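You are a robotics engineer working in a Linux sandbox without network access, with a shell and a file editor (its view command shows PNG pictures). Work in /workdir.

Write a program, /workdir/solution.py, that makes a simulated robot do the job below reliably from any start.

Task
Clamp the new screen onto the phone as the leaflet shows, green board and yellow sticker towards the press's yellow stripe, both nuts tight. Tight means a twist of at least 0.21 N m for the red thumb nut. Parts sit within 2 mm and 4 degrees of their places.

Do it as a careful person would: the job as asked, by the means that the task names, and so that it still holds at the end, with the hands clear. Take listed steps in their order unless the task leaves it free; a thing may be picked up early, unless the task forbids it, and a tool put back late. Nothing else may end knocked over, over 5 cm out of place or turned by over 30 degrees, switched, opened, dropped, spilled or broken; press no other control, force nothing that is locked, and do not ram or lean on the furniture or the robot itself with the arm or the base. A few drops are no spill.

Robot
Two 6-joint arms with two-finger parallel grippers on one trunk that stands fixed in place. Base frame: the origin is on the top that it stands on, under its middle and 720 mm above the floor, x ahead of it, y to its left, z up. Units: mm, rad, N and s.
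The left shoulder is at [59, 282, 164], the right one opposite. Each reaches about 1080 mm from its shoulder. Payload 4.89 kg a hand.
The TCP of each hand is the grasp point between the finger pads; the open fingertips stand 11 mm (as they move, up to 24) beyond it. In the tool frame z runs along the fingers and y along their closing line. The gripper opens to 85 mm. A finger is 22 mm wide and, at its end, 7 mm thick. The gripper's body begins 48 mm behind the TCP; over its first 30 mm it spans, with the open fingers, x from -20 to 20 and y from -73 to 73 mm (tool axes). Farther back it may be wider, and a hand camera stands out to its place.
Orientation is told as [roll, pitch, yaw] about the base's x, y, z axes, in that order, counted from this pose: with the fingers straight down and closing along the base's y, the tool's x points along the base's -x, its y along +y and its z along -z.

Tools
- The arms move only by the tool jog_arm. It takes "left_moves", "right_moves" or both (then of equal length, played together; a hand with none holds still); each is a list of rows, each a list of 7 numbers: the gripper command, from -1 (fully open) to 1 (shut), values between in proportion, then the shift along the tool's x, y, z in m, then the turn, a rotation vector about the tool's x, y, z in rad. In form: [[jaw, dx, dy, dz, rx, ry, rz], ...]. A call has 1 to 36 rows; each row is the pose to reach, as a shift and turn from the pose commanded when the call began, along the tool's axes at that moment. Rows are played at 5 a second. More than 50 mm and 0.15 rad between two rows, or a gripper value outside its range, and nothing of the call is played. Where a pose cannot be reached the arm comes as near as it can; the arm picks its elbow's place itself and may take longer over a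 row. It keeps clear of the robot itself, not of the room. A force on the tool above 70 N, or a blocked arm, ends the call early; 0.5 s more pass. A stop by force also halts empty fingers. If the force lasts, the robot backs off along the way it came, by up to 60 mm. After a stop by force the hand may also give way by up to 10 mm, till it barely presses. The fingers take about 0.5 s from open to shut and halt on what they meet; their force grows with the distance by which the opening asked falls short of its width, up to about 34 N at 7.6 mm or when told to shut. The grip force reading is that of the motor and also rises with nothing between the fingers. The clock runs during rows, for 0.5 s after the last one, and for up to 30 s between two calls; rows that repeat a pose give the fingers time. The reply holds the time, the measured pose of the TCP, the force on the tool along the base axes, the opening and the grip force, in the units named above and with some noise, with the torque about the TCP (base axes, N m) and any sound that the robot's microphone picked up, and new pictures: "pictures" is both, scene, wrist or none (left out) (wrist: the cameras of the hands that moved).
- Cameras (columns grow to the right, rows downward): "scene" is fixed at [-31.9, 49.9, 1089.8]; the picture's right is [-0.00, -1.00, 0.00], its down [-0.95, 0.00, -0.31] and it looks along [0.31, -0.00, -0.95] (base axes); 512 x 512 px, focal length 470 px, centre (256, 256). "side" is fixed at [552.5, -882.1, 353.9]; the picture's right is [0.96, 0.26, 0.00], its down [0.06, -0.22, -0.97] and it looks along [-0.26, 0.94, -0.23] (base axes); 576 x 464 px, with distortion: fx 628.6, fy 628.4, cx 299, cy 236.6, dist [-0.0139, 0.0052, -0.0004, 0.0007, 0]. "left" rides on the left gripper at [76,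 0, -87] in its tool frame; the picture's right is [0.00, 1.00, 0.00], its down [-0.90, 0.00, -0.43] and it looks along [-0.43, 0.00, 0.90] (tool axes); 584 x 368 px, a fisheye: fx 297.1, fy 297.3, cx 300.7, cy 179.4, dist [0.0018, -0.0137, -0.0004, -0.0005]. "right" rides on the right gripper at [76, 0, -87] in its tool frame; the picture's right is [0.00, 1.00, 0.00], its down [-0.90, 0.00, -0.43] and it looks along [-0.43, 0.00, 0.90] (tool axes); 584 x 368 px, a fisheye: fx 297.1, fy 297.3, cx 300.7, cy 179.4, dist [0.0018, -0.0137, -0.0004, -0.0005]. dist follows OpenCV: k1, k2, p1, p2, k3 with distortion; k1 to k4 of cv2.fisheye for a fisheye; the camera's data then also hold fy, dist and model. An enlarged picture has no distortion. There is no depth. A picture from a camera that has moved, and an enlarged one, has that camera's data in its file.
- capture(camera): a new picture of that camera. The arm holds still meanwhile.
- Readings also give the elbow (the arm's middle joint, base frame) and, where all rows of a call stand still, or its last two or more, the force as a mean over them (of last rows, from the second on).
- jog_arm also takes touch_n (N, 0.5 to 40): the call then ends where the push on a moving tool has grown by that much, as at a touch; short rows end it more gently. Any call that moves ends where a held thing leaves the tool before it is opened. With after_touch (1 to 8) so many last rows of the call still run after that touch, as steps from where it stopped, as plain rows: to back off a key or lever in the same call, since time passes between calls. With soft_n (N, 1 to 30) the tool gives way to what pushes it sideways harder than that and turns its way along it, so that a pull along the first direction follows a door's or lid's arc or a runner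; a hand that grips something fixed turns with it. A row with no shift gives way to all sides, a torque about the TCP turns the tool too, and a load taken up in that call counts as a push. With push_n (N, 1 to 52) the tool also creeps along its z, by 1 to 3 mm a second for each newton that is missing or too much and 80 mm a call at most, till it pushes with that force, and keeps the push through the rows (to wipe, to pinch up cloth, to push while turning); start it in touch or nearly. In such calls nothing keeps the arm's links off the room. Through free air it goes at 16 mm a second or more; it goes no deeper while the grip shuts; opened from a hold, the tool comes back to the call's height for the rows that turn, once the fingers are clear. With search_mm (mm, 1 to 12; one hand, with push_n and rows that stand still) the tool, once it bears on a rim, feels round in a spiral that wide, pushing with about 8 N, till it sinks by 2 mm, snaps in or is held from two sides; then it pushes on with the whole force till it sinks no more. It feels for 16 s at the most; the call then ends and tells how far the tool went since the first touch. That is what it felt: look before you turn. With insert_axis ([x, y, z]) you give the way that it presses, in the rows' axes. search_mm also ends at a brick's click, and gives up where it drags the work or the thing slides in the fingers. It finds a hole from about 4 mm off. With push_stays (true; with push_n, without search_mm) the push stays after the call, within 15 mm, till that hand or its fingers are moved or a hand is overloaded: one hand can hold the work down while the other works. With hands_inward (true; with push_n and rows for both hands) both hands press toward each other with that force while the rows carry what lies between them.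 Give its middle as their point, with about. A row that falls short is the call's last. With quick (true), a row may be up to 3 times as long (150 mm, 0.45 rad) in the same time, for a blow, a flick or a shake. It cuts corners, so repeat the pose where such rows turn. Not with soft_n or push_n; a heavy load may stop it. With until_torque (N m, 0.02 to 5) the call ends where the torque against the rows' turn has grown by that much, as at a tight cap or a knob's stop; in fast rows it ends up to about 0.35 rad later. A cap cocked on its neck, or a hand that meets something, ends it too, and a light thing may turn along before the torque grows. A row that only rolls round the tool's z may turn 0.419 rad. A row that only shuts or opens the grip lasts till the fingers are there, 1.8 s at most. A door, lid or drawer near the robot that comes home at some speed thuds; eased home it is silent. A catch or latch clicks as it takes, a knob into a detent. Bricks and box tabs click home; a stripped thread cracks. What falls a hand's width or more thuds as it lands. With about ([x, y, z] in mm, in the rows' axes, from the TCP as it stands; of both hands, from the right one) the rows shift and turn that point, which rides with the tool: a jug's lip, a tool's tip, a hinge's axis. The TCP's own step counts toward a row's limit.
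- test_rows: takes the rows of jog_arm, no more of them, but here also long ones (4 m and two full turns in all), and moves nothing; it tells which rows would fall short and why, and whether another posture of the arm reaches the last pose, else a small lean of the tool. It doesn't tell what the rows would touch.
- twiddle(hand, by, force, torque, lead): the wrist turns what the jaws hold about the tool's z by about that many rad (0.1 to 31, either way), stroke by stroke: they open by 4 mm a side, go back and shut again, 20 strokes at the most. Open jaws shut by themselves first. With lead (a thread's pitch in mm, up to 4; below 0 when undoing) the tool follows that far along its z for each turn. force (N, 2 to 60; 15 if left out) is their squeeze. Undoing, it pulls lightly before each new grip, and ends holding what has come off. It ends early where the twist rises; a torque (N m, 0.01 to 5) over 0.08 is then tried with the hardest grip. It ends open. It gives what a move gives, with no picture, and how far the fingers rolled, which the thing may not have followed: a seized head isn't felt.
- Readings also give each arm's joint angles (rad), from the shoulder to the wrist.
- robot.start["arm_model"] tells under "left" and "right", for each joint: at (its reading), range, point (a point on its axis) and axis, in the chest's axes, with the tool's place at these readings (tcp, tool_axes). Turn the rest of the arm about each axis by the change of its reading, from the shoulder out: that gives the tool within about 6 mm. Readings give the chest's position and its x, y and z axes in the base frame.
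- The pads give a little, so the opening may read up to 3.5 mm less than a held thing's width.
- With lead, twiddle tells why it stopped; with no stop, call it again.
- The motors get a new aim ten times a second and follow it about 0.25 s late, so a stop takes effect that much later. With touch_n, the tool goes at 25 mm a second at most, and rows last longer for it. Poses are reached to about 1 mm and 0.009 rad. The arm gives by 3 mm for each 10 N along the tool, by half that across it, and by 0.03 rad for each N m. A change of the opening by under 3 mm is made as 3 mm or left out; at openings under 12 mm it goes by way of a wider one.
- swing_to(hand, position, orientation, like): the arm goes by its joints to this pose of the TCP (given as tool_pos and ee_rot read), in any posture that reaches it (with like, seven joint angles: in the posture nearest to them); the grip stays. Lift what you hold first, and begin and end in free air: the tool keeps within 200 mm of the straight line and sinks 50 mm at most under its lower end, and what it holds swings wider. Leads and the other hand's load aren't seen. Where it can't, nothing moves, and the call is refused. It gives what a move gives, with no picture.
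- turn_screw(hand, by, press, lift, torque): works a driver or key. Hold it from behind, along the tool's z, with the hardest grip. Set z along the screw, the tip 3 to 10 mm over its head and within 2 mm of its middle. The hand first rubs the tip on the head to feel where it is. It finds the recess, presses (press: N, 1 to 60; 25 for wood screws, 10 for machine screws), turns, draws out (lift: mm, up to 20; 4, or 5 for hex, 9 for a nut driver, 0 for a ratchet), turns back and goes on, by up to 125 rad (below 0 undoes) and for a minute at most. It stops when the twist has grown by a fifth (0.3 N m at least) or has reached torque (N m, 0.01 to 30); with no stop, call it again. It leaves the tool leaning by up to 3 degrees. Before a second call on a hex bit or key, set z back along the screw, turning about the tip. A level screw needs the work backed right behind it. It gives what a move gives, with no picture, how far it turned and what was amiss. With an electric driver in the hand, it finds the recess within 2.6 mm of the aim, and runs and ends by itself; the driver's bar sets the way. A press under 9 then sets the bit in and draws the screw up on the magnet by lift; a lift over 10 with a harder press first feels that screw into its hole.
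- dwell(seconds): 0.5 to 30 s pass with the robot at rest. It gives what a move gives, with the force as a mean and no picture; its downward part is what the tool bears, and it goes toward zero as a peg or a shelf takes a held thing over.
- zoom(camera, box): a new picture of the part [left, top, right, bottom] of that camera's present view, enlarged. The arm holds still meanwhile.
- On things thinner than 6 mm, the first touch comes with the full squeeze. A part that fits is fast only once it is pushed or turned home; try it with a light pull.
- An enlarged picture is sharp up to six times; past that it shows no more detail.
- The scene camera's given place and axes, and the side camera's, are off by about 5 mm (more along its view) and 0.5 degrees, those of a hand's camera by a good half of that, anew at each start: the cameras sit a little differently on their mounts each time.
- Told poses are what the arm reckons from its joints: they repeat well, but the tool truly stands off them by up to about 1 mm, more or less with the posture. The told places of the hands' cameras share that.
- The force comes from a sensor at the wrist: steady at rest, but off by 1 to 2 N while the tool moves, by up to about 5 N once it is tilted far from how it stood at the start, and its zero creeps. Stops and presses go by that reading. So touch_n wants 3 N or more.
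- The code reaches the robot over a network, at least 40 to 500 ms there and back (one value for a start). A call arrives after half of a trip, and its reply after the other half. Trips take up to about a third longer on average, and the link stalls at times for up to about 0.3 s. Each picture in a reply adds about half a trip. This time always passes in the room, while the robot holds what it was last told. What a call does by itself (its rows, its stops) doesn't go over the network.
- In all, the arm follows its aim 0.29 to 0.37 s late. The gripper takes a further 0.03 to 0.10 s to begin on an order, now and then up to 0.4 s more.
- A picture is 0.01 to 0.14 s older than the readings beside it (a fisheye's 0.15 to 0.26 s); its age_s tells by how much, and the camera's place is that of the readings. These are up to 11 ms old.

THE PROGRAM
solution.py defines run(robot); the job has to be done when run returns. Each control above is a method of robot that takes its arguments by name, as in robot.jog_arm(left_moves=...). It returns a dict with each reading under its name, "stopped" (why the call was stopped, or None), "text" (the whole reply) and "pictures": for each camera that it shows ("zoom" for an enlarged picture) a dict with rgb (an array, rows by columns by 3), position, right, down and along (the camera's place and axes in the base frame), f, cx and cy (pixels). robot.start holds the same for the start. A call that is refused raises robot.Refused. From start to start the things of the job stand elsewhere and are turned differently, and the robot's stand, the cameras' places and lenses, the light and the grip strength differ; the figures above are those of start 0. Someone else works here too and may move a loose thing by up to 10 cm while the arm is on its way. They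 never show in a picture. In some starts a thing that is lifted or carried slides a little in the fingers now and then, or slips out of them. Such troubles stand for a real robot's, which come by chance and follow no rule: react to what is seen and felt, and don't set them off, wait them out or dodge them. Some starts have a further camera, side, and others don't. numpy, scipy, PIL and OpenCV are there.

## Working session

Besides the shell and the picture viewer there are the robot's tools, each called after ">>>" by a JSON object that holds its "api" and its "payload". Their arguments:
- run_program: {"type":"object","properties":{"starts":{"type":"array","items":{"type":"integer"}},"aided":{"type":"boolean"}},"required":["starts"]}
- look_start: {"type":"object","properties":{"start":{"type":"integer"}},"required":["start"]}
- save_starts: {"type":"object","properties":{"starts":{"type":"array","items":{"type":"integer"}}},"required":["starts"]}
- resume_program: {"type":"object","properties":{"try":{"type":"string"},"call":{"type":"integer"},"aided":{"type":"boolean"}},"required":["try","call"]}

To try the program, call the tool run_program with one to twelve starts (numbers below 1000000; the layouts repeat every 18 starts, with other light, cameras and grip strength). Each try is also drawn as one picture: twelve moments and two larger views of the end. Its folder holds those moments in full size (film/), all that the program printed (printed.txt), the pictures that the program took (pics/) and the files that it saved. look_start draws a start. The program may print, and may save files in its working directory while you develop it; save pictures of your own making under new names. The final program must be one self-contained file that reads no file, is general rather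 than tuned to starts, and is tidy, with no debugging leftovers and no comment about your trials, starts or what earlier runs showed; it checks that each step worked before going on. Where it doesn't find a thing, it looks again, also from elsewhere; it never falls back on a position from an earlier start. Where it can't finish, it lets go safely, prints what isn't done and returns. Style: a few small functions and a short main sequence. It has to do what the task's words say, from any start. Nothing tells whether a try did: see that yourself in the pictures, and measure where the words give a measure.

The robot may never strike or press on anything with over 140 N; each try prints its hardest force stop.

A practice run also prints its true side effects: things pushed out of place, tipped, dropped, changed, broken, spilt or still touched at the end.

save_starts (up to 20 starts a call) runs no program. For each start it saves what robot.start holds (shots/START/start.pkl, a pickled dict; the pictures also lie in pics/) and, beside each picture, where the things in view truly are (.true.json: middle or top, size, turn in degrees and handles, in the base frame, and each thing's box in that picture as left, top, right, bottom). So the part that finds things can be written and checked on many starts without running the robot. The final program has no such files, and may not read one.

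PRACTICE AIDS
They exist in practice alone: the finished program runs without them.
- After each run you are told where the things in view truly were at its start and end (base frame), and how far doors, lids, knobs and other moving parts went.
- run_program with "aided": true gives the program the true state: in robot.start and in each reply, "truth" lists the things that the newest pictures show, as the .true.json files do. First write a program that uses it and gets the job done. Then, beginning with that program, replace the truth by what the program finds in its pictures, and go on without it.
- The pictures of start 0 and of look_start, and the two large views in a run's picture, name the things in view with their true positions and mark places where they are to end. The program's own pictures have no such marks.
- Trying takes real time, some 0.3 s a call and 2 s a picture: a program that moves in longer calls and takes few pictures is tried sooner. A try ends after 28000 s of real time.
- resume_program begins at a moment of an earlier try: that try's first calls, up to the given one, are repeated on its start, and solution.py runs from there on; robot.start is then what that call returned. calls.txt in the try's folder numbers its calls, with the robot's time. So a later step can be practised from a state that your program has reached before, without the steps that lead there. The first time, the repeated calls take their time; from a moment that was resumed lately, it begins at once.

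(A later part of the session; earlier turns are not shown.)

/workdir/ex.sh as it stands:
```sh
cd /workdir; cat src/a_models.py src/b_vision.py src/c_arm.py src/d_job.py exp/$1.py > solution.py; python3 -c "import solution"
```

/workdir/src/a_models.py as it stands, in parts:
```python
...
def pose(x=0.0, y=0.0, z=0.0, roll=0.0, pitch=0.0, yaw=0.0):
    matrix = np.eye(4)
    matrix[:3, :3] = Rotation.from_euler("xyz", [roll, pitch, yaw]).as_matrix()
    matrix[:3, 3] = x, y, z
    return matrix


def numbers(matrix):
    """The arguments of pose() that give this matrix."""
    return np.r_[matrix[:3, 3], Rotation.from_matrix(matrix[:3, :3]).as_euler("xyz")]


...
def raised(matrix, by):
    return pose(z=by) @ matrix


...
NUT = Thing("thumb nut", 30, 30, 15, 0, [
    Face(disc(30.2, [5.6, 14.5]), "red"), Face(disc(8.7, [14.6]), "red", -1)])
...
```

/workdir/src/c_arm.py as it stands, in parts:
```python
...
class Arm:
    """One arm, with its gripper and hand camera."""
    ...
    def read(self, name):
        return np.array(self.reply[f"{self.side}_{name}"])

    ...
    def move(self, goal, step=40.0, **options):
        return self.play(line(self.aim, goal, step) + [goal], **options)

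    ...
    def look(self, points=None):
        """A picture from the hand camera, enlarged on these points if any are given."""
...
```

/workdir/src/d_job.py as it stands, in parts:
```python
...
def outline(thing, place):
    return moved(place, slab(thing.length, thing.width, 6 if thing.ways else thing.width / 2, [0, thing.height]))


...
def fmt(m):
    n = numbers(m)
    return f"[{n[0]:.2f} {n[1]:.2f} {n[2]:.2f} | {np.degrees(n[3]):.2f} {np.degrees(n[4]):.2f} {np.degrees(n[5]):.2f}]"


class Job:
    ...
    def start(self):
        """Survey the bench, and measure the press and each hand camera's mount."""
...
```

View /workdir/start0/pics/000_scene.png

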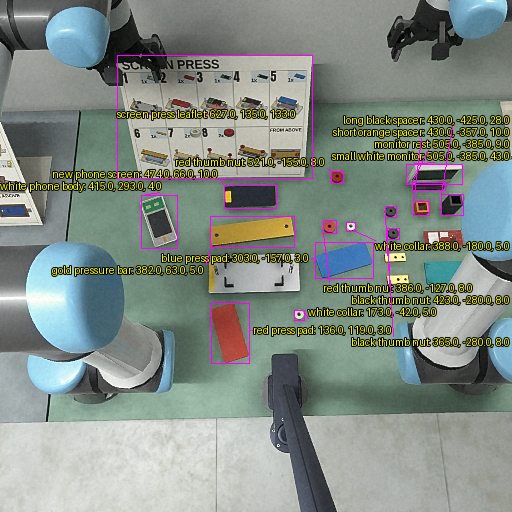

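```bash
cd /workdir && cat runs/013_start17/printed.txt && cat sh8.py shape.py mont.py && ls runs/013_start17 runs/013_start17/pics | head -120
```

```text
cal left [271.55 59.91 0.00 | -0.19 -0.09 89.98] 0.82 [-77.23 4.03 82.88 | 154.15 0.08 90.04]
cal right [272.88 59.84 0.00 | -0.18 -0.08 89.95] 0.82 [-73.45 0.51 78.94 | 154.66 0.06 89.54]
===== red pad 135.4
  hover right [('[82.15 165.05 0.19 | -0.13 0.20 88.12]', 1.0)]
  low [81.31 165.08 0.36 | -0.18 0.17 88.13] 1.0
  grip True [-0.27 0.02 -21.54 | -0.07 0.06 -0.10] 56.0 20.4 [ 0.3 -0.4  3.5]
  in hand [0.32 0.05 -21.99 | -0.08 -0.36 0.03] 0.86 56.0
  press [0.02 0.29 -0.07 | -0.01 -0.05 -0.09] 0.8
  in hand [0.39 0.04 -22.04 | -0.05 -0.29 0.01] 0.84 56.0
  press [0.02 -0.11 0.16 | -0.03 0.00 0.09] 0.82
  before [0.05 0.40 22.10 | 0.21 -0.12 -0.16] [ 0.4  0.  -0.1]
  in hand [0.59 0.07 -22.21 | -0.16 -0.30 -0.01] 0.82 56.3
  down True [1.03 -0.35 -0.27 | -0.13 -0.07 -0.12] [ 0.1 -0.9  4.9] [0.06 0.03 0.01]
  press [-0.35 -0.33 -0.12 | -0.02 0.01 0.16] 0.88
  seated [0.81 -0.35 -0.43 | -0.42 0.10 -0.12] 0.91
===== phone body 179.6
  hover left [('[319.04 258.72 0.21 | -0.00 -0.03 9.34]', 0.95)]
  low [319.16 258.92 0.23 | -0.00 -0.10 9.36] 1.0
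  grip True [-0.94 0.47 -21.57 | -0.00 0.07 -0.15] 58.1 20.3 [ 0.3  0.  -0.8]
  in hand [-0.98 0.00 -21.55 | 0.03 0.07 -0.02] 0.9 58.1
  press [0.33 1.16 -0.13 | -0.01 -0.05 -0.02] 0.88
  in hand [-1.07 -0.01 -21.50 | 0.01 0.08 -0.03] 0.81 58.1
  press [0.02 0.17 0.24 | -0.02 -0.03 0.02] 0.87
  before [-0.12 -0.34 15.96 | 0.03 -0.11 -0.04] [ 0.   0.3 -0.8]
  in hand [-0.99 -0.01 -21.61 | 0.02 0.02 -0.02] 0.84 58.1
  down True [-0.45 -0.23 -0.25 | 0.04 -0.18 -0.04] [-0.5  0.8  4.1] [ 0.01  0.07 -0.01]
  press [0.14 -0.04 0.12 | -0.01 -0.03 -0.02] 0.89
  seated [-0.40 -0.01 -0.28 | 0.00 -0.20 -0.03] 0.85
===== screen 266.9
  hover left [('[454.06 81.37 7.20 | 0.02 -0.63 91.66]', 0.93)]
  low [453.53 81.41 7.70 | -0.02 -0.19 91.68] 0.84
  grip True [-0.37 0.08 -21.00 | -0.02 0.04 -0.11] 58.1 20.8 [ 0.5 -0.1 -0.3]
  in hand [-0.48 -0.06 -20.41 | -0.30 -0.02 -0.04] 0.91 58.1
  press [-0.01 0.28 -0.18 | -0.03 -0.04 0.03] 0.84
  in hand [-0.51 -0.02 -20.30 | -0.45 0.11 -0.06] 0.67 58.1
  press [-0.15 -0.05 0.19 | -0.03 -0.04 0.04] 0.89
  before [0.15 0.08 8.41 | 0.04 -0.02 -0.09] [ 0.2 -0.3 -0.7]
  in hand [-0.57 -0.02 -20.32 | -0.50 0.04 -0.06] 0.6 58.1
  down True [-0.01 -0.32 -2.12 | -0.01 -0.10 -0.09] [0.2 0.3 2.1] [0.02 0.09 0.  ]
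  press [0.05 -0.07 0.09 | -0.01 -0.03 -0.00] 0.92
  seated [-0.22 -0.30 -1.94 | -0.04 -0.18 -0.04] 0.69
===== blue pad 311.3
  hover right [('[218.06 -153.15 0.36 | 0.13 0.40 0.00]', 1.0)]
  low [218.40 -152.77 0.34 | -0.02 0.08 0.00] 1.0
  grip True [0.06 -0.06 -21.56 | 0.26 0.20 0.12] 56.3 21.0 [-0.1 -0.5  3. ]
  in hand [-0.22 0.07 -21.76 | 0.22 -0.16 0.14] 0.91 56.0
  press [-0.18 -1.35 -0.13 | -0.02 -0.03 -0.12] 0.84
  in hand [0.03 0.06 -21.96 | 0.21 -0.17 0.11] 0.86 56.0
  press [-0.08 0.35 0.03 | -0.03 0.02 0.10] 0.86
  before [0.31 -0.32 3.81 | 0.12 -0.08 0.03] [ 0.8 -0.3 -0.3]
  in hand [0.07 0.07 -22.11 | 0.26 -0.38 0.11] 0.84 56.0
  down True [-0.20 -0.21 -2.14 | 0.18 -0.40 0.03] [0.8 0.4 1.1] [0.01 0.09 0.01]
  press [0.08 -0.02 -0.01 | -0.01 -0.01 0.07] 0.92
  seated [-0.24 -0.09 -1.60 | -0.02 0.06 0.04] 1.0
===== pressure bar 384.0
  hover right [('[373.55 -38.24 -0.04 | 0.10 -0.21 85.40]', 0.87)]
  low [373.24 -37.72 -0.28 | -0.08 -0.17 85.41] 0.99
  grip True [0.05 -0.11 -23.58 | 0.20 -0.05 -0.08] 50.0 21.2 [-0.7  0.8  0.8]
  in hand [-0.34 0.05 -23.32 | 0.20 0.03 -0.14] 0.97 50.0
  press [-0.14 0.11 0.05 | 0.00 -0.00 0.02] 0.92
  in hand [-0.24 0.05 -23.33 | 0.14 0.07 -0.14] 0.95 50.0
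  before [0.39 -0.15 37.47 | 0.03 0.07 -0.22] [ 0.8 -0.5 -2.1]
  in hand [-0.14 0.08 -23.39 | 0.16 0.02 -0.14] 0.86 50.0
  down True [-0.17 0.26 -2.09 | -0.01 -0.09 0.29] [ 0.4  0.  -0.7] [0.06 0.06 0.  ]
  press [-0.02 0.03 -0.12 | -0.01 0.02 0.01] 0.92
  seated [-0.28 -0.15 -2.15 | 0.06 -0.12 0.28] 0.91
===== collar 420.1
  hover right [('[125.02 43.08 -0.17 | -0.08 -0.04 -3.45]', 0.7)]
  low [124.48 42.95 -0.21 | -0.13 -0.15 5.55] 0.69
  grip True [-0.18 -0.10 -26.61 | 0.16 0.10 0.00] 21.7 20.9 [0.4 0.1 0.4]
  in hand [-0.13 0.53 -25.92 | 0.18 4.34 0.01] 0.45 21.7
  press [0.25 0.42 -0.58 | -0.03 0.02 -0.06] 0.88
  in hand [-1.06 0.60 -25.00 | 0.21 2.96 0.01] 0.55 21.7
  before [0.46 -0.89 26.78 | -0.19 0.15 0.18] [ 0.3 -0.2  0.4]
  in hand [-2.16 0.68 -23.92 | 0.18 9.84 0.03] 0.59 21.7
  down False [-0.20 -0.00 26.10 | -0.22 7.03 0.15] [ 0.7 -0.6  0.4] [0.09 0.09 0.01]
  in hand [-2.70 0.72 -23.22 | 0.11 10.71 0.03] 0.59 21.7
  before [-0.64 -0.11 27.88 | 0.11 -0.00 -0.29] [0.8 0.4 0.1]
  in hand [-3.36 0.47 -22.71 | 0.18 15.28 0.05] 0.6 21.7
  down False [-0.89 -0.35 26.36 | 0.17 4.56 -0.28] [ 0.6 -0.1  0.6] [0.01 0.06 0.03]
  in hand [-4.92 0.33 -20.88 | 0.19 16.34 0.05] 0.57 21.7
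  before [0.06 -0.34 27.98 | -0.21 -0.04 -0.22] [ 0.8 -0.8  2.4]
  in hand [-3.72 0.17 -20.31 | -0.06 31.40 0.03] 0.69 20.3
  down False [1.65 -0.40 26.26 | -0.47 15.01 -0.34] [0.4 0.4 2. ] [0.05 0.01 0.01]
  in hand [-4.80 0.30 -18.91 | -0.12 31.86 0.03] 0.51 20.3
  before [-0.09 0.61 26.72 | 0.20 -0.05 0.20] [0.4 0.1 0.9]
  in hand [-5.43 0.24 -18.00 | -0.15 33.07 0.03] 0.56 20.3
  down False [-1.20 0.54 26.95 | 0.18 1.15 0.20] [ 0.6 -0.2  0.9] [0.07 0.06 0.05]
  press [0.06 -0.11 -0.22 | -0.01 0.01 -0.07] 1.0
  seated [-0.46 -0.46 -2.55 | -0.77 0.11 0.14] 0.07
===== collar 465.7
  hover left [('[175.13 -233.31 -0.26 | -0.07 -0.12 -4.73]', 0.71)]
  low [175.22 -233.69 0.09 | -0.02 -0.11 -2.30] 0.95
  grip True [-0.33 0.38 -26.82 | -0.02 -0.22 -0.00] 20.3 20.8 [ 0.9  0.  -0.5]
  in hand [0.17 -0.04 -26.91 | 0.01 -3.28 -0.00] 0.69 20.3
  press [-0.20 1.21 -0.28 | -0.06 0.01 0.19] 0.97
  in hand [0.27 -0.12 -27.33 | -0.03 -1.81 -0.00] 0.69 20.3
  before [0.59 0.47 26.68 | 0.08 0.19 -0.24] [ 0.5 -0.2 -1.2]
  in hand [-2.68 -0.46 -23.69 | -0.01 3.36 -0.00] 0.58 20.3
  down True [-2.74 0.03 1.22 | 0.11 5.36 -0.23] [ 0.3  0.  -0.5] [-0.03  0.04  0.01]
  press [0.13 -0.34 -0.03 | -0.03 -0.02 -0.14] 0.93
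  seated [-0.42 0.22 -1.73 | 0.09 -0.13 -0.00] 0.65
===== thumb nut 535.3
  hover right [('[369.51 -201.16 -0.30 | -0.13 -0.27 6.06]', 0.81)]
  low [369.26 -200.54 0.19 | 0.04 -0.20 -2.58] 0.98
  grip True [0.01 -0.46 -27.41 | -0.24 -0.01 0.00] 29.7 20.2 [0.3 0.1 0.3]
  in hand [1.11 -0.02 -27.82 | -0.12 -0.57 0.00] 0.76 29.7
  press [-0.11 -0.78 -0.43 | -0.03 0.02 0.02] 0.88
  in hand [0.74 -0.03 -27.40 | 0.06 -0.72 0.00] 0.65 29.7
  before [-0.05 -0.40 17.79 | -0.05 -0.09 -0.04] [0.  0.3 0.5]
([[0.0009922586830309887, -0.9999995077112319, 0.0, 272.48646347923136], [0.9999995077112319, 0.0009922586830309887, 0.0, 145.89551393824257], [0.0, 0.0, 1.0, 59.0], [0.0, 0.0, 0.0, 1.0]], [[0.9999202028051621, -3.568488967228985e-05, -0.012632764886292443, 0.7427823552423263], [2.192201063299029e-05, 0.9999994061500673, -0.0010895957683304622, -0.026499309146061023], [0.012632796266430645, 0.0010892318860384784, 0.999919609784901, -27.402571796192646], [0.0, 0.0, 0.0, 1.0]], 'right')
stop here
from shape import *
import solution as S
M={'left':pose(-77.23,4.03,82.88,*np.radians([154.15,0.08,90.04])),'right':pose(-73.45,.51,78.94,*np.radians([154.66,.06,89.54]))}
ims=[]
for run,n,side in ((13,202,'right'),(13,205,'right'),(13,209,'right'),(13,214,'right'),(13,219,'right'),(13,247,'left'),(13,251,'left'),(13,254,'left'),(9,224,'left'),(9,226,'left'),(9,246,'left'),(9,249,'left')):
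    v=View(loadpic(f'runs/{run:03d}_start17/pics/{n:03d}_zoom.png'),M[side])
    for g in (pose(0,0,-26.7),pose(3,0,-28),pose(-3,0,-26)):
        seen,sup,_=S.fit([v],COLLAR,g,(4,1,2,.01,.08,.02),6)
        print(n,fmt(seen),round(sup,2),end='   ')
    print()
    ims.append(draw(v,COLLAR.faces,seen))
mont(ims,'v/a.png',4,.8)
import pickle, sys, json
from solution import *
import solution as S
from mont import mont
from PIL import Image
S.CONTRAST['orange']=(1,0,-1)
def slab(length, width, radius, levels, x=0.0, y=0.0):
    angles = (np.arange(32) + 0.5) * np.pi / 16
    rim = np.c_[np.cos(angles), np.sin(angles)]
    rim = radius * rim + np.sign(rim) * (np.array([length, width]) / 2 - radius)
    if radius==0: rim=rim[::8]
    return np.array([[x + u, y + v, z] for z in levels for u, v in rim])
def disc(diameter, levels, x=0.0): return slab(diameter, diameter, diameter / 2, levels, x)
def loadpic(path):
    d=json.load(open(path.replace('.png','.json'))); d['rgb']=np.array(Image.open(path).convert('RGB')); return d
def draw(view, faces, place, k=1):
    im=cv2.resize(view.data['rgb'],None,fx=k,fy=k,interpolation=cv2.INTER_CUBIC).copy()
    for f in faces:
        u=(view.project(moved(place,f.points)).astype(np.float32)+.5)*k-.5
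        cv2.polylines(im,[(cv2.convexHull(u)*16).astype(np.int32)],True,(255,0,255) if f.colour!='red' else (0,255,255),1,cv2.LINE_AA,4)
    return im
def samples(view, face, place, reach):
    corners = view.project(moved(place, face.points)).astype(np.float32)
    hull = cv2.convexHull(corners, returnPoints=False)[:, 0]
    I,J,W=[],[],[]
    for i,j in zip(hull,np.roll(hull,-1)):
        n=int(norm(face.points[j]-face.points[i])/1.0)+1
        for t in (np.arange(n)+.5)/n: I.append(i);J.append(j);W.append(t)
    I,J,W=np.array(I),np.array(J),np.array(W)[:,None]
    P=face.points[I]*(1-W)+face.points[J]*W
    d=corners[J]-corners[I]; n=np.c_[d[:,1],-d[:,0]]; n/=norm(n,axis=1)[:,None]+1e-9
    u=view.project(moved(place,P)); sc=view.data['f']/norm(moved(place,P.mean(0))-view.told[:3,3])
    s=np.arange(-int(reach*sc)-3,int(reach*sc)+4); q=u[:,None]+n[:,None]*s[:,None]
    if face.colour=='any':
        pr=np.stack([map_coordinates(view.rgb[...,c],[q[...,1],q[...,0]],order=1,cval=np.nan) for c in range(3)],-1)
        lg=np.log(pr+6); lg=lg-lg.mean(2,keepdims=True)*0.7
        g=norm(lg[:,:-2]-lg[:,2:],axis=2)*200
    else:
        img=view.rgb@(face.sign*np.array(CONTRAST[face.colour],np.float32))
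        pr=map_coordinates(img,[q[...,1],q[...,0]],order=1,cval=np.nan); g=pr[:,:-2]-pr[:,2:]
    ok=~np.isnan(g).any(1); g=np.nan_to_num(g); m=g.argmax(1); ok&=(m>0)&(m<g.shape[1]-1); m=m.clip(1,g.shape[1]-2); r=np.arange(len(m))
    a,b,c=g[r,m-1],g[r,m],g[r,m+1]; off=s[1:-1][m]+.5*(a-c)/np.minimum(a-2*b+c,-1e-6); ok&=b>5
    return I[ok],J[ok],W[ok],(u+n*off[:,None])[ok],n[ok]/sc
def shapefit(views, make, G, sig, place, reaches=(5,3,1.5,.8,.5), vs=(1,1,.7,.004,.004,.006)):
    names=list(G); x0=np.r_[list(G.values()),np.zeros(6+6*len(views))]; n=len(names)
    sg=np.r_[[sig.get(k,3.) for k in names],[8,8,.5,.005,.005,.1],np.tile(vs,len(views))]
    x=x0.copy()
    def un(x): return make(dict(zip(names,x[:n]))),[place@pose(*x[n:n+6])@pose(*x[n+6+6*k:n+12+6*k]) for k in range(len(views))]
    for reach in reaches:
        F,Ps=un(x); SS=[[samples(v,f,P,reach) for f in F] for v,P in zip(views,Ps)]
        def res(x,split=False):
            F,Ps=un(x); R=[[((v.project(moved(P,f.points[I]*(1-W)+f.points[J]*W))-u)*nn).sum(1) for f,(I,J,W,u,nn) in zip(F,ss)] for v,P,ss in zip(views,Ps,SS)]
            if split: return R
            return np.r_[soften(np.concatenate([np.concatenate(r) for r in R]),reach/5),0.3*(x-x0)/sg]
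        x=least_squares(res,x,x_scale=sg,max_nfev=30).x
    R=res(x,True); F,Ps=un(x)
    print({k:round(float(v),2) for k,v in zip(names,x[:n])})
    print('faces med',[round(float(np.median(abs(np.concatenate([r[k] for r in R])))),3) for k in range(len(F))])
    for P in Ps: print(fmt(P))
    return F,Ps
if __name__=='__main__':
    log,fix=pickle.load(open('runs/010_start17/log.pkl','rb'))
    w=sys.argv[1]; views=[View(d,fix[s]) for d,s,_ in log[w]]
    if w=='phone':
        G=dict(L=128,W=58,r=6,zt=7.6,zb=.5,bl=64,bw=45,bx=-9,bz=6,gl=29,gw=48,gx=43,gz=6,ol=11,ow=8,ox=-51,oz=6)
        make=lambda g:[Face(slab(g['L'],g['W'],g['r'],[g['zb'],g['zt']]),'any'),Face(slab(g['bl'],g['bw'],2,[g['bz']],g['bx']),'dark'),Face(slab(g['gl'],g['gw'],2,[g['gz']],g['gx']),'green'),Face(slab(g['ol'],g['ow'],0,[g['oz']],g['ox']),'orange')]
        F,Ps=shapefit(views,make,G,dict(L=.01,zt=.01),pose(320,259,0,yaw=np.radians(9)))
    if w=='screen':
        G=dict(L=128,W=58,r=6,zt=3.6,zb=.4,gl=15,gw=30,gx=53.5,gz=4)
        make=lambda g:[Face(slab(g['L'],g['W'],g['r'],[g['zb'],g['zt']]),'any'),Face(slab(g['gl'],g['gw'],2,[g['gz']],g['gx']),'yellow')]
        F,Ps=shapefit(views,make,G,dict(L=.01,zt=.01),pose(453,81,8,yaw=np.radians(92)))
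    if w=='blue':
        G=dict(L=128,W=58,r=6,zt=5.7,zb=.4)
        make=lambda g:[Face(slab(g['L'],g['W'],g['r'],[g['zb'],g['zt']]),'blue')]
        F,Ps=shapefit(views,make,G,dict(L=.01,zt=.01),pose(218,-154,0))
    if w=='nut':
        G=dict(D=30,zb=5.5,zt=14.5,h=8.6,hz=14.5)
        make=lambda g:[Face(disc(g['D'],[g['zb'],g['zt']]),'red'),Face(disc(g['h'],[g['hz']]),'red',-1)]
        F,Ps=shapefit(views,make,G,dict(zt=.01),pose(369,-201,0),(3,1.5,.8,.5))
    if w=='collar':
        G=dict(D=22,zb=.5,zt=8.5,h=9.2,hz=8.5)
        make=lambda g:[Face(disc(g['D'],[g['zb'],g['zt']]),'any'),Face(disc(g['h'],[g['hz']]),'white',-1)]
        F,Ps=shapefit(views,make,G,dict(zt=.01),pose(175,-234,0),(3,1.5,.8,.5))
    mont([draw(v,F,P) for v,P in zip(views,Ps)],f'v/{w}.png',4,.8)
import sys,glob
from PIL import Image
def mont(fs,out,cols=3,scale=1.0):
    ims=[Image.open(f).convert('RGB') if isinstance(f,str) else Image.fromarray(f) for f in fs]
    ims=[i.resize((int(i.width*scale),int(i.height*scale)),Image.LANCZOS) if scale!=1 else i for i in ims]
    w=max(i.width for i in ims);h=max(i.height for i in ims)
    M=Image.new('RGB',(w*min(cols,len(ims)),h*((len(ims)+cols-1)//cols)))
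    for k,i in enumerate(ims): M.paste(i,(w*(k%cols),h*(k//cols)))
    M.save(out)
if __name__=='__main__':
    mont(sys.argv[4:],sys.argv[1],int(sys.argv[2]),float(sys.argv[3]))
runs/013_start17:
calls.txt
film
film.png
pics
printed.txt
solution.py
state.pkl

runs/013_start17/pics:
000_left.json
000_left.png
000_right.json
000_right.png
000_scene.json
000_scene.png
000_side.json
000_side.png
008_left.json
008_left.png
012_left.json
012_left.png
015_zoom.json
015_zoom.png
018_zoom.json
018_zoom.png
021_zoom.json
021_zoom.png
024_zoom.json
024_zoom.png
039_right.json
039_right.png
043_right.json
043_right.png
049_zoom.json
049_zoom.png
051_zoom.json
051_zoom.png
054_zoom.json
054_zoom.png
056_zoom.json
056_zoom.png
062_right.json
062_right.png
064_zoom.json
064_zoom.png
071_zoom.json
071_zoom.png
075_zoom.json
075_zoom.png
078_zoom.json
078_zoom.png
082_zoom.json
082_zoom.png
094_left.json
094_left.png
096_zoom.json
096_zoom.png
105_zoom.json
105_zoom.png
108_zoom.json
108_zoom.png
111_zoom.json
111_zoom.png
115_zoom.json
115_zoom.png
119_left.json
119_left.png
121_zoom.json
121_zoom.png
128_zoom.json
128_zoom.png
131_zoom.json
131_zoom.png
134_zoom.json
134_zoom.png
137_zoom.json
137_zoom.png
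149_right.json
149_right.png
151_zoom.json
151_zoom.png
158_zoom.json
158_zoom.png
161_zoom.json
161_zoom.png
165_zoom.json
165_zoom.png
168_zoom.json
168_zoom.png
171_right.json
171_right.png
173_zoom.json
173_zoom.png
180_zoom.json
180_zoom.png
183_zoom.json
183_zoom.png
187_zoom.json
187_zoom.png
190_zoom.json
190_zoom.png
194_right.json
194_right.png
196_zoom.json
196_zoom.png
202_zoom.json
202_zoom.png
205_zoom.json
205_zoom.png
209_zoom.json
209_zoom.png
211_zoom.json
211_zoom.png
214_zoom.json
214_zoom.png
216_zoom.json
216_zoom.png
219_zoom.json
219_zoom.png
```

```bash
cd /workdir && cut -c1-130 runs/013_start17/calls.txt | sed -n '150,245p'
```

```text
150 415.6 s jog_arm
151 415.9 s zoom
152 417.8 s jog_arm
153 420.1 s jog_arm
154 420.4 s zoom
155 421.4 s test_rows
156 423.7 s jog_arm
157 423.9 s capture
158 426.0 s jog_arm
159 426.3 s zoom
160 427.9 s jog_arm
161 430.0 s jog_arm
162 431.8 s jog_arm
163 434.0 s jog_arm
164 436.7 s jog_arm
165 437.0 s zoom
166 438.9 s jog_arm
167 440.4 s jog_arm
168 440.7 s zoom
169 442.2 s jog_arm
170 444.2 s jog_arm
171 444.4 s zoom
172 446.2 s jog_arm
173 446.5 s zoom
174 448.1 s jog_arm
175 450.0 s jog_arm
176 450.2 s zoom
177 451.8 s jog_arm
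178 452.2 s zoom
179 453.7 s jog_arm
180 455.8 s jog_arm
181 456.0 s zoom
182 458.0 s jog_arm
183 458.3 s zoom
184 459.9 s jog_arm
185 461.5 s jog_arm
186 461.8 s zoom
187 463.7 s jog_arm
188 465.7 s jog_arm
189 466.0 s zoom
190 472.4 s jog_arm
191 478.2 s jog_arm
192 484.0 s jog_arm
193 486.7 s jog_arm
194 492.4 s jog_arm
195 497.6 s jog_arm
196 497.9 s test_rows
197 503.2 s jog_arm
198 503.5 s capture
199 505.3 s jog_arm
200 505.5 s zoom
201 507.1 s jog_arm
202 509.6 s jog_arm
203 511.3 s jog_arm
204 513.5 s jog_arm
205 519.2 s jog_arm
206 520.3 s jog_arm
207 520.6 s zoom
208 522.4 s jog_arm
209 524.0 s jog_arm
210 524.2 s zoom
211 525.8 s jog_arm
212 530.9 s jog_arm
213 531.2 s zoom
214 533.1 s jog_arm
215 535.3 s jog_arm
216 535.5 s zoom
217 542.0 s jog_arm
218 547.8 s jog_arm
219 552.2 s jog_arm
220 557.9 s jog_arm
221 563.7 s jog_arm
222 566.7 s jog_arm
223 567.0 s test_rows
224 572.8 s jog_arm
225 574.9 s jog_arm
226 575.2 s capture
227 577.0 s jog_arm
228 577.3 s zoom
229 578.9 s jog_arm
230 581.3 s jog_arm
231 583.1 s jog_arm
232 585.3 s jog_arm
233 591.0 s jog_arm
234 593.4 s jog_arm
235 593.6 s zoom
236 595.4 s jog_arm
237 597.0 s jog_arm
238 597.2 s zoom
239 598.8 s jog_arm
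```

```bash
cd /workdir && python3 -c "
import pickle
s=pickle.load(open('shots/0/start.pkl','rb'))
print(s.keys())
for k,v in s['arm_model']['right'].items(): print(k,v)
"; ls exp; tail -30 exp/$(ls -t exp | head -1)
```

```text
dict_keys(['stopped', 'text', 'time', 'left_tool_pos', 'left_ee_rot', 'left_contact_force', 'left_torque', 'left_gripper_width', 'left_grip_force', 'left_joint angles', 'left_elbow', 'right_tool_pos', 'right_ee_rot', 'right_contact_force', 'right_torque', 'right_gripper_width', 'right_grip_force', 'right_joint angles', 'right_elbow', 'chest position', 'chest axes', 'pictures', 'arm_model'])
at [-0.01972, 0.28938, 0.0, 1.43972, 1.72945, 1.57045, -0.01937]
range [[-2.96706, 2.96706], [-1.65806, 1.95477], [0.0, 0.0], [0.03491, 2.86234], [-1.15192, 4.76475], [-2.96706, 2.96706], [-3.05433, 3.05433]]
point [[60.0, -420.0, 0.0], [62.7, -282.0, 0.0], [62.7, -282.0, 0.0], [181.4, -415.4, 407.4], [568.4, -423.0, 345.6], [570.9, -296.1, 345.6], [670.9, -298.0, 245.6]]
axis [[0.0, 0.0, 1.0], [0.0198, 0.9998, 0.0], [0.0, 0.0, 0.0], [0.0198, 0.9998, 0.0], [-0.0198, -0.9998, 0.0], [-0.9998, 0.0198, -0.0003], [0.0003, 0.0003, -1.0]]
slides [False, False, False, False, False, False, False]
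tcp [671.0, -298.0, 103.5]
tool_axes [[-1.0, 0.0005, -0.0003], [0.0005, 1.0, 0.0003], [0.0003, 0.0003, -1.0]]
e1.py
e2.py

def run(robot):
    job = Job(robot)
    arm = job.arms[1]
    job.park(job.arms[0]); job.arm = arm
    P = pose(272, 60, 150, yaw=np.pi/2)
    job.go(arm.from_polar(*arm.polar(P)[:2], HIGH)); job.go(P)
    cmd = [arm.aim.copy()]
    def step(name, d, n=1, hold=1, **kw):
        goal = cmd[0] @ pose(*d)
        arm.aim = cmd[0]
        poses = line(cmd[0], goal, norm(d[:3])/n+1e-6 if n > 1 else 40) + [goal]*hold
        arm.reply = robot.jog_arm(**arm.rows(poses), **kw)
        cmd[0] = goal
        print(name, d, 'err', fmt(inv(goal) @ arm.pose), arm.read('joint angles'), arm.read('contact_force'))
    for k in range(3): step('still', [0,0,0])
    for k in range(5): step('down', [0,0,-5], 3)
    for k in range(2): step('still', [0,0,0], hold=10)
    for k in range(5): step('up', [0,0,5], 3)
    for ax in (0, 1):
        for s in (1, -1):
            for k in range(6):
                d = [0,0,0]; d[ax] = 0.3*s; step('side', d)
    for k in range(6): step('down', [0,0,-1.5])
    for k in range(3): step('downtouch', [0,0,-5], 3, touch_n=8)
    for s in (1,-1):
        for k in range(5): step('yaw', [0,0,0,0,0,0.003*s])
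```

```bash
cd /workdir && cat > exp/e3.py <<'EOF'

def run(robot):
    robot.start.setdefault("arm_model", {"left": {"point": [[60, 420, 0]]}, "right": {"point": [[60, -420, 0]]}})
    print(robot.start.keys(), robot.start["pictures"].keys())
    if "right" not in robot.start["pictures"]:
        robot.start["pictures"]["right"] = robot.capture(camera="right")["pictures"]["right"]
    arm = Arm(robot, "right")
    arm.mount = pose(-73.45,.51,78.94,*np.radians([154.66,.06,89.54]))
    arm.opening = 0
    held = pose(0.74, -0.03, -27.4)
    yaw = numbers(arm.pose)[5]
    print(fmt(arm.pose), arm.read("joint angles"))
    seat = pose(272.31, -26.10, 57, yaw=yaw)
    arm.move(raised(arm.aim, 25))
    arm.move(seat @ pose(z=45) @ inv(held))
    arm.move(seat @ pose(z=21) @ inv(held), 10)
    def rep(name):
        print(name, fmt(inv(seat) @ arm.pose @ held), arm.read("contact_force"), arm.read("torque"), arm.read("gripper_width"), arm.read("grip_force"), arm.read("joint angles")[-1], arm.reply["stopped"], arm.reply["time"])
    rep("above")
    arm.look(outline(NUT, arm.pose @ held))
    arm.move(seat @ pose(z=8) @ inv(held), 1.0, touch_n=4)
    rep("touch")
    arm.look(outline(NUT, arm.pose @ held))
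    for k in range(7):
        arm.reply = robot.twiddle(hand="right", by=6.28 if k else 6.28, lead=1.25, torque=0.3)
        rep("twiddle")
        print(arm.reply["text"])
        arm.aim = arm.pose
        arm.look(outline(NUT, arm.pose @ held))
EOF
bash ex.sh e3
```

```text
(no output)
```

>>> {"api": "resume_program", "payload": {"try": "013_start17", "call": 239}}

```text
start 17: the program ran to its end; ended at 808 s after 21 calls; force stops 0; side effects: none; picture: runs/014_start17/film.png
truly, at the start (base frame, mm): red press pad middle [81.0, 165.0, 3.0], turned 88.0 degrees; white phone body middle [320.0, 259.0, 4.0], turned -171.0 degrees; new phone screen middle [454.0, 82.0, 10.0], turned -88.0 degrees; blue press pad middle [218.0, -153.0, 3.0], turned 0.0 degrees; gold pressure bar middle [373.0, -37.0, 5.0], turned -95.0 degrees; white collar middle [176.0, -234.0, 5.0], turned 42.0 degrees; white collar middle [124.0, 43.0, 5.0], turned -21.0 degrees; red thumb nut middle [467.0, -206.0, 8.0], turned -51.0 degrees; red thumb nut middle [369.0, -200.0, 8.0], turned 36.0 degrees; small white monitor middle [505.0, -385.0, 43.0], turned -90.0 degrees; black thumb nut middle [423.0, -280.0, 8.0], turned -90.0 degrees; screen press leaflet middle [623.0, -11.0, 133.0], turned -91.0 degrees; short orange spacer middle [430.0, -357.0, 10.0], turned -90.0 degrees; black thumb nut middle [365.0, -280.0, 8.0], turned -90.0 degrees; monitor rest middle [505.0, -385.0, 9.0], turned -90.0 degrees; long black spacer middle [430.0, -425.0, 28.0], turned -90.0 degrees
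truly, at the end (base frame, mm): red press pad middle [271.0, 60.0, 19.0], turned 89.0 degrees; white phone body middle [271.0, 59.0, 26.0], turned -91.0 degrees; new phone screen middle [271.0, 59.0, 30.0], turned -91.0 degrees; blue press pad middle [271.0, 59.0, 35.0], turned 89.0 degrees; gold pressure bar middle [271.0, 59.0, 50.0], turned -90.0 degrees; white collar middle [270.0, -27.0, 50.0], turned 22.0 degrees; white collar middle [315.0, 189.0, 10.0], turned -174.0 degrees; red thumb nut middle [467.0, -206.0, 8.0], turned -51.0 degrees; red thumb nut middle [270.0, -27.0, 63.0], turned 161.0 degrees; screen press middle [271.0, 59.0, 37.0], turned -91.0 degrees; screen rest middle [454.0, 82.0, 4.0], turned -88.0 degrees; gold board clamp middle [250.0, -280.0, 4.0], turned -90.0 degrees; gold board clamp middle [305.0, -280.0, 4.0], turned -90.0 degrees; black thumb nut middle [365.0, -280.0, 8.0], turned -90.0 degrees; black thumb nut middle [423.0, -280.0, 8.0], turned -90.0 degrees; screen press leaflet middle [623.0, -11.0, 133.0], turned -91.0 degrees
-0.7]
left_mean force: [0.03, 0.56, -0.7]
left_torque: [-0.08, 0.0, -0.03]
left_gripper_width: 33.6
left_grip_force: 0.0
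left_joint angles: [-2.62, -0.45, 0.0, 1.85, 1.398, 1.571, 0.01]
left_elbow: [224.0, 334.2, 546.9]
right_tool_pos: [271.1, -26.6, 86.8]
right_ee_rot: [-0.004, 0.004, -1.545]
right_contact_force: [-0.1, 0.2, 0.0]
right_mean force: [0.13, 0.13, -0.03]
right_torque: [0.0, 0.0, -0.01]
right_gripper_width: 42.0
right_grip_force: 0.1
right_joint angles: [0.771, 0.073, 0.0, 2.218, 2.293, 1.566, 2.316]
right_elbow: [78.0, -393.1, 588.0]
chest position: [0.0, -0.2, 163.8]
chest axes: [[1.0, 0.0, 0.0], [0.0, 1.0, 0.0], [0.0, 0.0, 1.0]]
fingers rolled: 6.283
strokes: 3
twiddle [-1.25 2.21 1.00 | 0.23 0.40 -178.13] [0.8 0.4 0.5] [-0.04  0.11  0.01] 42.0 0.1 2.311 None 778.1
time: 778.1
left_tool_pos: [-134.1, 686.2, 371.1]
left_ee_rot: [0.0, 0.002, 2.631]
left_contact_force: [0.0, 0.4, -0.4]
left_mean force: [0.03, 0.52, -0.72]
left_torque: [-0.04, 0.01, -0.03]
left_gripper_width: 33.6
left_grip_force: 0.2
left_joint angles: [-2.62, -0.45, 0.0, 1.85, 1.398, 1.571, 0.01]
left_elbow: [224.0, 334.2, 546.9]
right_tool_pos: [270.0, -26.8, 85.4]
right_ee_rot: [0.004, 0.007, -1.54]
right_contact_force: [0.8, 0.4, 0.5]
right_mean force: [0.75, 0.22, 0.43]
right_torque: [-0.04, 0.11, 0.01]
right_gripper_width: 42.0
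right_grip_force: 0.1
right_joint angles: [0.773, 0.073, 0.0, 2.227, 2.307, 1.567, 2.311]
right_elbow: [77.1, -392.8, 588.0]
chest position: [0.0, -0.2, 163.8]
chest axes: [[1.0, 0.0, 0.0], [0.0, 1.0, 0.0], [0.0, 0.0, 1.0]]
fingers rolled: 6.283
strokes: 3
twiddle [-1.95 2.32 -0.40 | 0.40 0.40 -177.67] [0.5 0.8 0.7] [-0.09  0.06  0.  ] 42.0 0.0 2.306 None 807.7
time: 807.7
left_tool_pos: [-134.1, 686.2, 371.1]
left_ee_rot: [0.0, 0.002, 2.631]
left_contact_force: [0.1, 0.4, -0.5]
left_mean force: [-0.06, 0.52, -0.69]
left_torque: [-0.03, 0.02, -0.04]
left_gripper_width: 33.6
left_grip_force: 0.0
left_joint angles: [-2.62, -0.45, 0.0, 1.85, 1.398, 1.571, 0.01]
left_elbow: [224.0, 334.2, 546.9]
right_tool_pos: [269.8, -27.5, 84.0]
right_ee_rot: [0.007, 0.007, -1.532]
right_contact_force: [0.5, 0.8, 0.7]
right_mean force: [0.38, 0.56, 0.56]
right_torque: [-0.09, 0.06, 0.0]
right_gripper_width: 42.0
right_grip_force: 0.0
right_joint angles: [0.773, 0.073, 0.0, 2.232, 2.316, 1.569, 2.306]
right_elbow: [77.1, -392.8, 588.0]
chest position: [0.0, -0.2, 163.8]
chest axes: [[1.0, 0.0, 0.0], [0.0, 1.0, 0.0], [0.0, 0.0, 1.0]]
fingers rolled: 6.283
strokes: 3
```

```bash
cd /workdir && grep -E "^(above|touch|twiddle|fingers|strokes|stopped|dict|\[|sound)" runs/014_start17/printed.txt; ls runs/014_start17/pics; python3 mont.py v/a.png 3 0.8 runs/014_start17/pics/*zoom.png
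```

```text
dict_keys(['stopped', 'text', 'time', 'left_tool_pos', 'left_ee_rot', 'left_contact_force', 'left_torque', 'left_gripper_width', 'left_grip_force', 'left_joint angles', 'left_elbow', 'right_tool_pos', 'right_ee_rot', 'right_contact_force', 'right_torque', 'right_gripper_width', 'right_grip_force', 'right_joint angles', 'right_elbow', "right joints allow a turn about the tool's z of", 'chest position', 'chest axes', 'pictures', 'arm_model']) dict_keys([])
[272.70 145.60 104.20 | -0.11 0.57 89.90] [ 0.99   0.387  0.     1.751  2.129  1.578 -0.579]
above [-0.26 0.12 21.10 | -0.11 0.00 0.00] [0.6 0.3 0.4] [-0.02  0.07  0.  ] 29.7 20.1 -0.798 None 604.5
touch [0.09 -0.18 7.50 | -0.11 0.11 0.00] [-0.2 -0.6 -0.7] [0.03 0.   0.01] 29.0 21.3 -0.798 stopped in row 15 (right hand): the force on the tool changed by as much as was asked; the commanded pose now lies on the row's line, as far along as the tool got 609.3
twiddle [-1.29 -0.16 6.20 | 0.40 -0.11 -179.51] [0.2 0.3 0.6] [-0.02  0.04 -0.01] 44.4 0.0 2.339 None 630.4
fingers rolled: 6.283
strokes: 3
twiddle [-1.57 0.19 6.00 | 0.29 -0.06 -178.93] [0.4 0.4 0.2] [-0.04  0.06 -0.01] 44.1 0.0 2.328 None 660.5
fingers rolled: 6.283
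strokes: 3
twiddle [-1.23 0.72 4.51 | 0.00 -0.40 -178.59] [0.4 0.4 0.4] [-0.04  0.05 -0.01] 43.0 0.1 2.325 None 689.4
fingers rolled: 6.283
strokes: 3
twiddle [-1.03 1.38 3.70 | -0.34 -0.17 -178.48] [0.2 0.3 0.1] [-0.02  0.03 -0.02] 42.0 0.0 2.321 None 719.4
fingers rolled: 6.283
strokes: 3
twiddle [-1.14 1.33 2.40 | -0.23 0.23 -178.42] [-0.1  0.2  0. ] [ 0.    0.   -0.01] 42.0 0.1 2.316 None 748.9
fingers rolled: 6.283
strokes: 3
twiddle [-1.25 2.21 1.00 | 0.23 0.40 -178.13] [0.8 0.4 0.5] [-0.04  0.11  0.01] 42.0 0.1 2.311 None 778.1
fingers rolled: 6.283
strokes: 3
twiddle [-1.95 2.32 -0.40 | 0.40 0.40 -177.67] [0.5 0.8 0.7] [-0.09  0.06  0.  ] 42.0 0.0 2.306 None 807.7
fingers rolled: 6.283
strokes: 3
284_right.json
284_right.png
288_zoom.json
288_zoom.png
290_zoom.json
290_zoom.png
293_zoom.json
293_zoom.png
295_zoom.json
295_zoom.png
298_zoom.json
298_zoom.png
300_zoom.json
300_zoom.png
303_zoom.json
303_zoom.png
305_zoom.json
305_zoom.png
308_zoom.json
308_zoom.png
```

View /workdir/v/a.png

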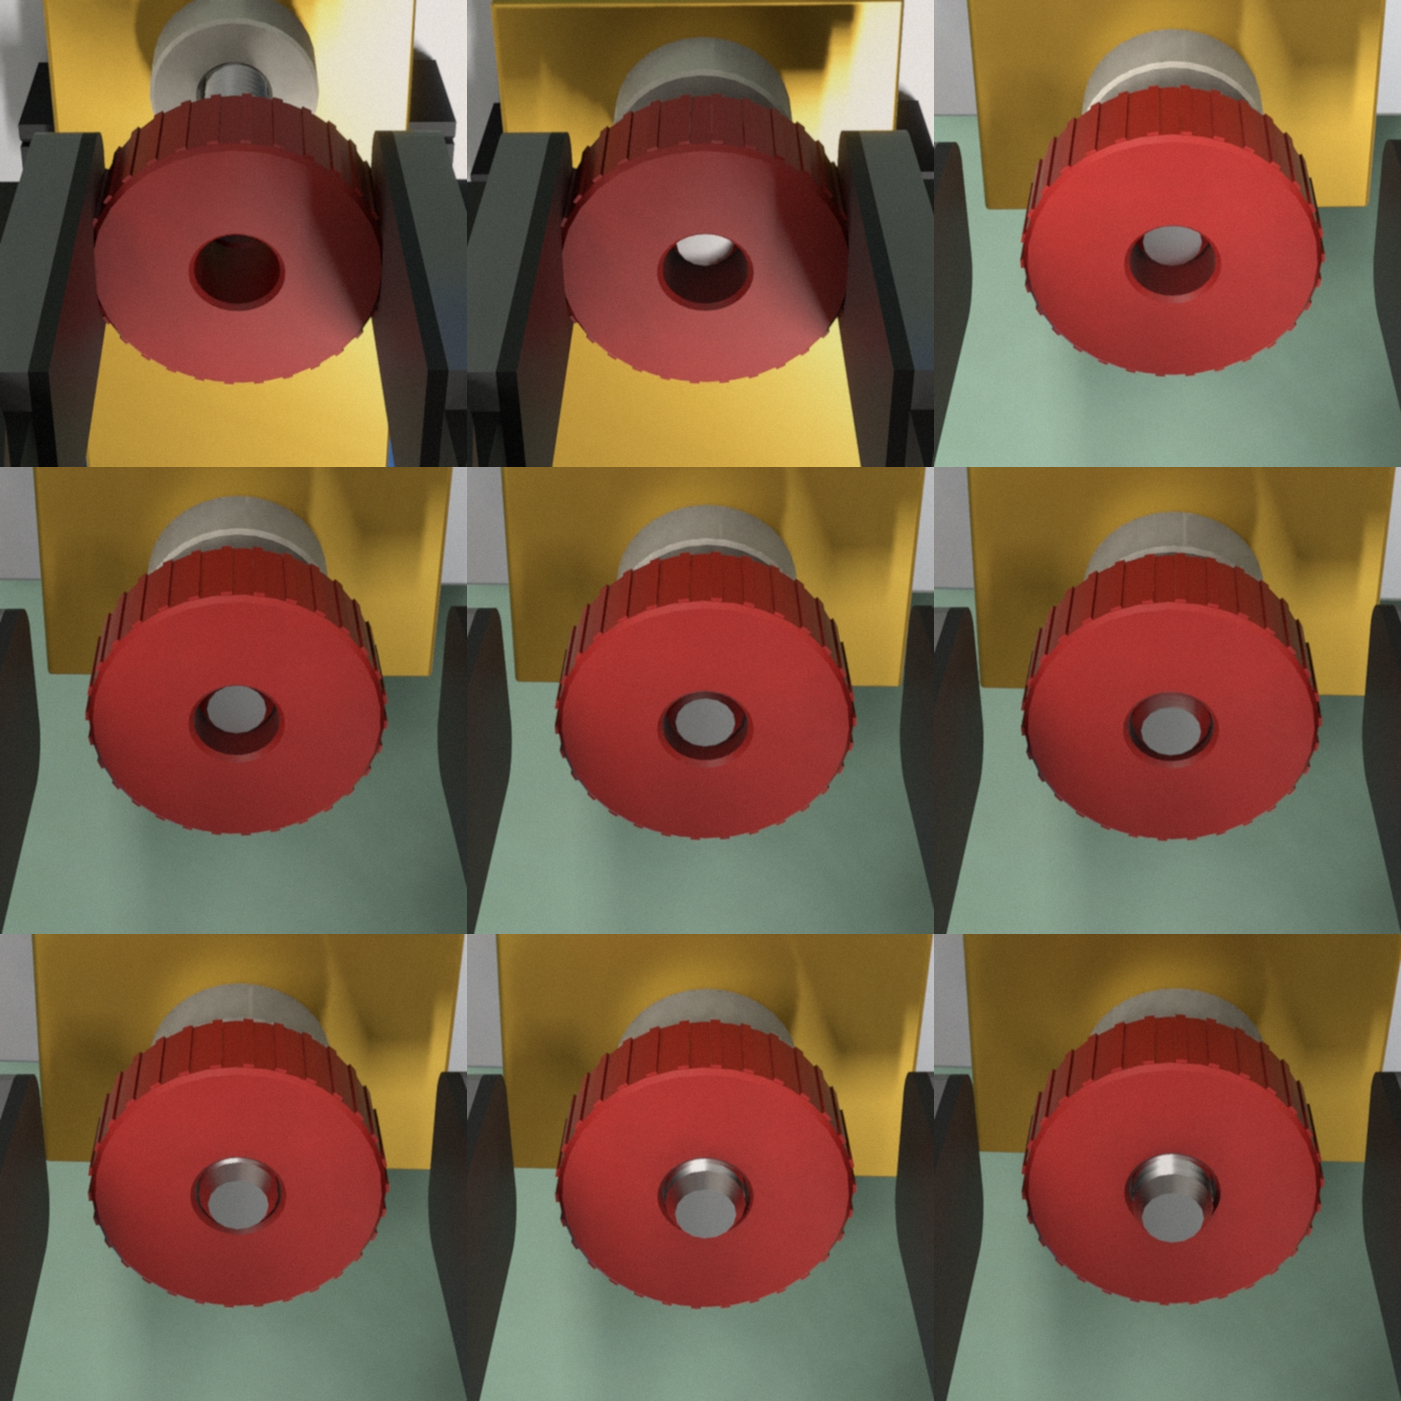

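```bash
cd /workdir && for r in 012 013 014; do ls -l --time-style=full-iso runs/${r}_start*/solution.py runs/${r}_start*/printed.txt runs/${r}_start*/film.png; ls -l --time-style=full-iso runs/${r}_start*/pics | sed -n '2p;$p'; done; ls v | head -50
```

```text
-rw-r--r-- 1 agent agent 1199205 1970-01-01 00:00:00.000000000 +0000 runs/012_start17/film.png
-rw-r--r-- 1 agent agent     978 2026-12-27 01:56:46.958951110 +0000 runs/012_start17/printed.txt
-rw-r--r-- 1 agent agent   33104 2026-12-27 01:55:27.475018623 +0000 runs/012_start17/solution.py
-rw-r--r-- 1 agent agent    271 1970-01-01 00:00:00.000000000 +0000 000_left.json
-rw-r--r-- 1 agent agent 458829 1970-01-01 00:00:00.000000000 +0000 082_zoom.png
-rw-r--r-- 1 agent agent 1151040 1970-01-01 00:00:00.000000000 +0000 runs/013_start17/film.png
-rw-r--r-- 1 agent agent    6958 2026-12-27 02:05:19.614324899 +0000 runs/013_start17/printed.txt
-rw-r--r-- 1 agent agent   33489 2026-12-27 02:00:57.090932907 +0000 runs/013_start17/solution.py
-rw-r--r-- 1 agent agent    271 1970-01-01 00:00:00.000000000 +0000 000_left.json
-rw-r--r-- 1 agent agent 459346 1970-01-01 00:00:00.000000000 +0000 281_zoom.png
-rw-r--r-- 1 agent agent 1162059 1970-01-01 00:00:00.000000000 +0000 runs/014_start17/film.png
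-rw-r--r-- 1 agent agent    7282 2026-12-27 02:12:43.947225145 +0000 runs/014_start17/printed.txt
-rw-r--r-- 1 agent agent   35113 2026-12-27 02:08:48.630310251 +0000 runs/014_start17/solution.py
-rw-r--r-- 1 agent agent    269 1970-01-01 00:00:00.000000000 +0000 284_right.json
-rw-r--r-- 1 agent agent 455843 1970-01-01 00:00:00.000000000 +0000 308_zoom.png
a.png
b.png
blue.png
collar.png
leaf.png
nut.png
parts.png
phone.png
scenes0.png
scenes1.png
scenes2.png
screen.png
```

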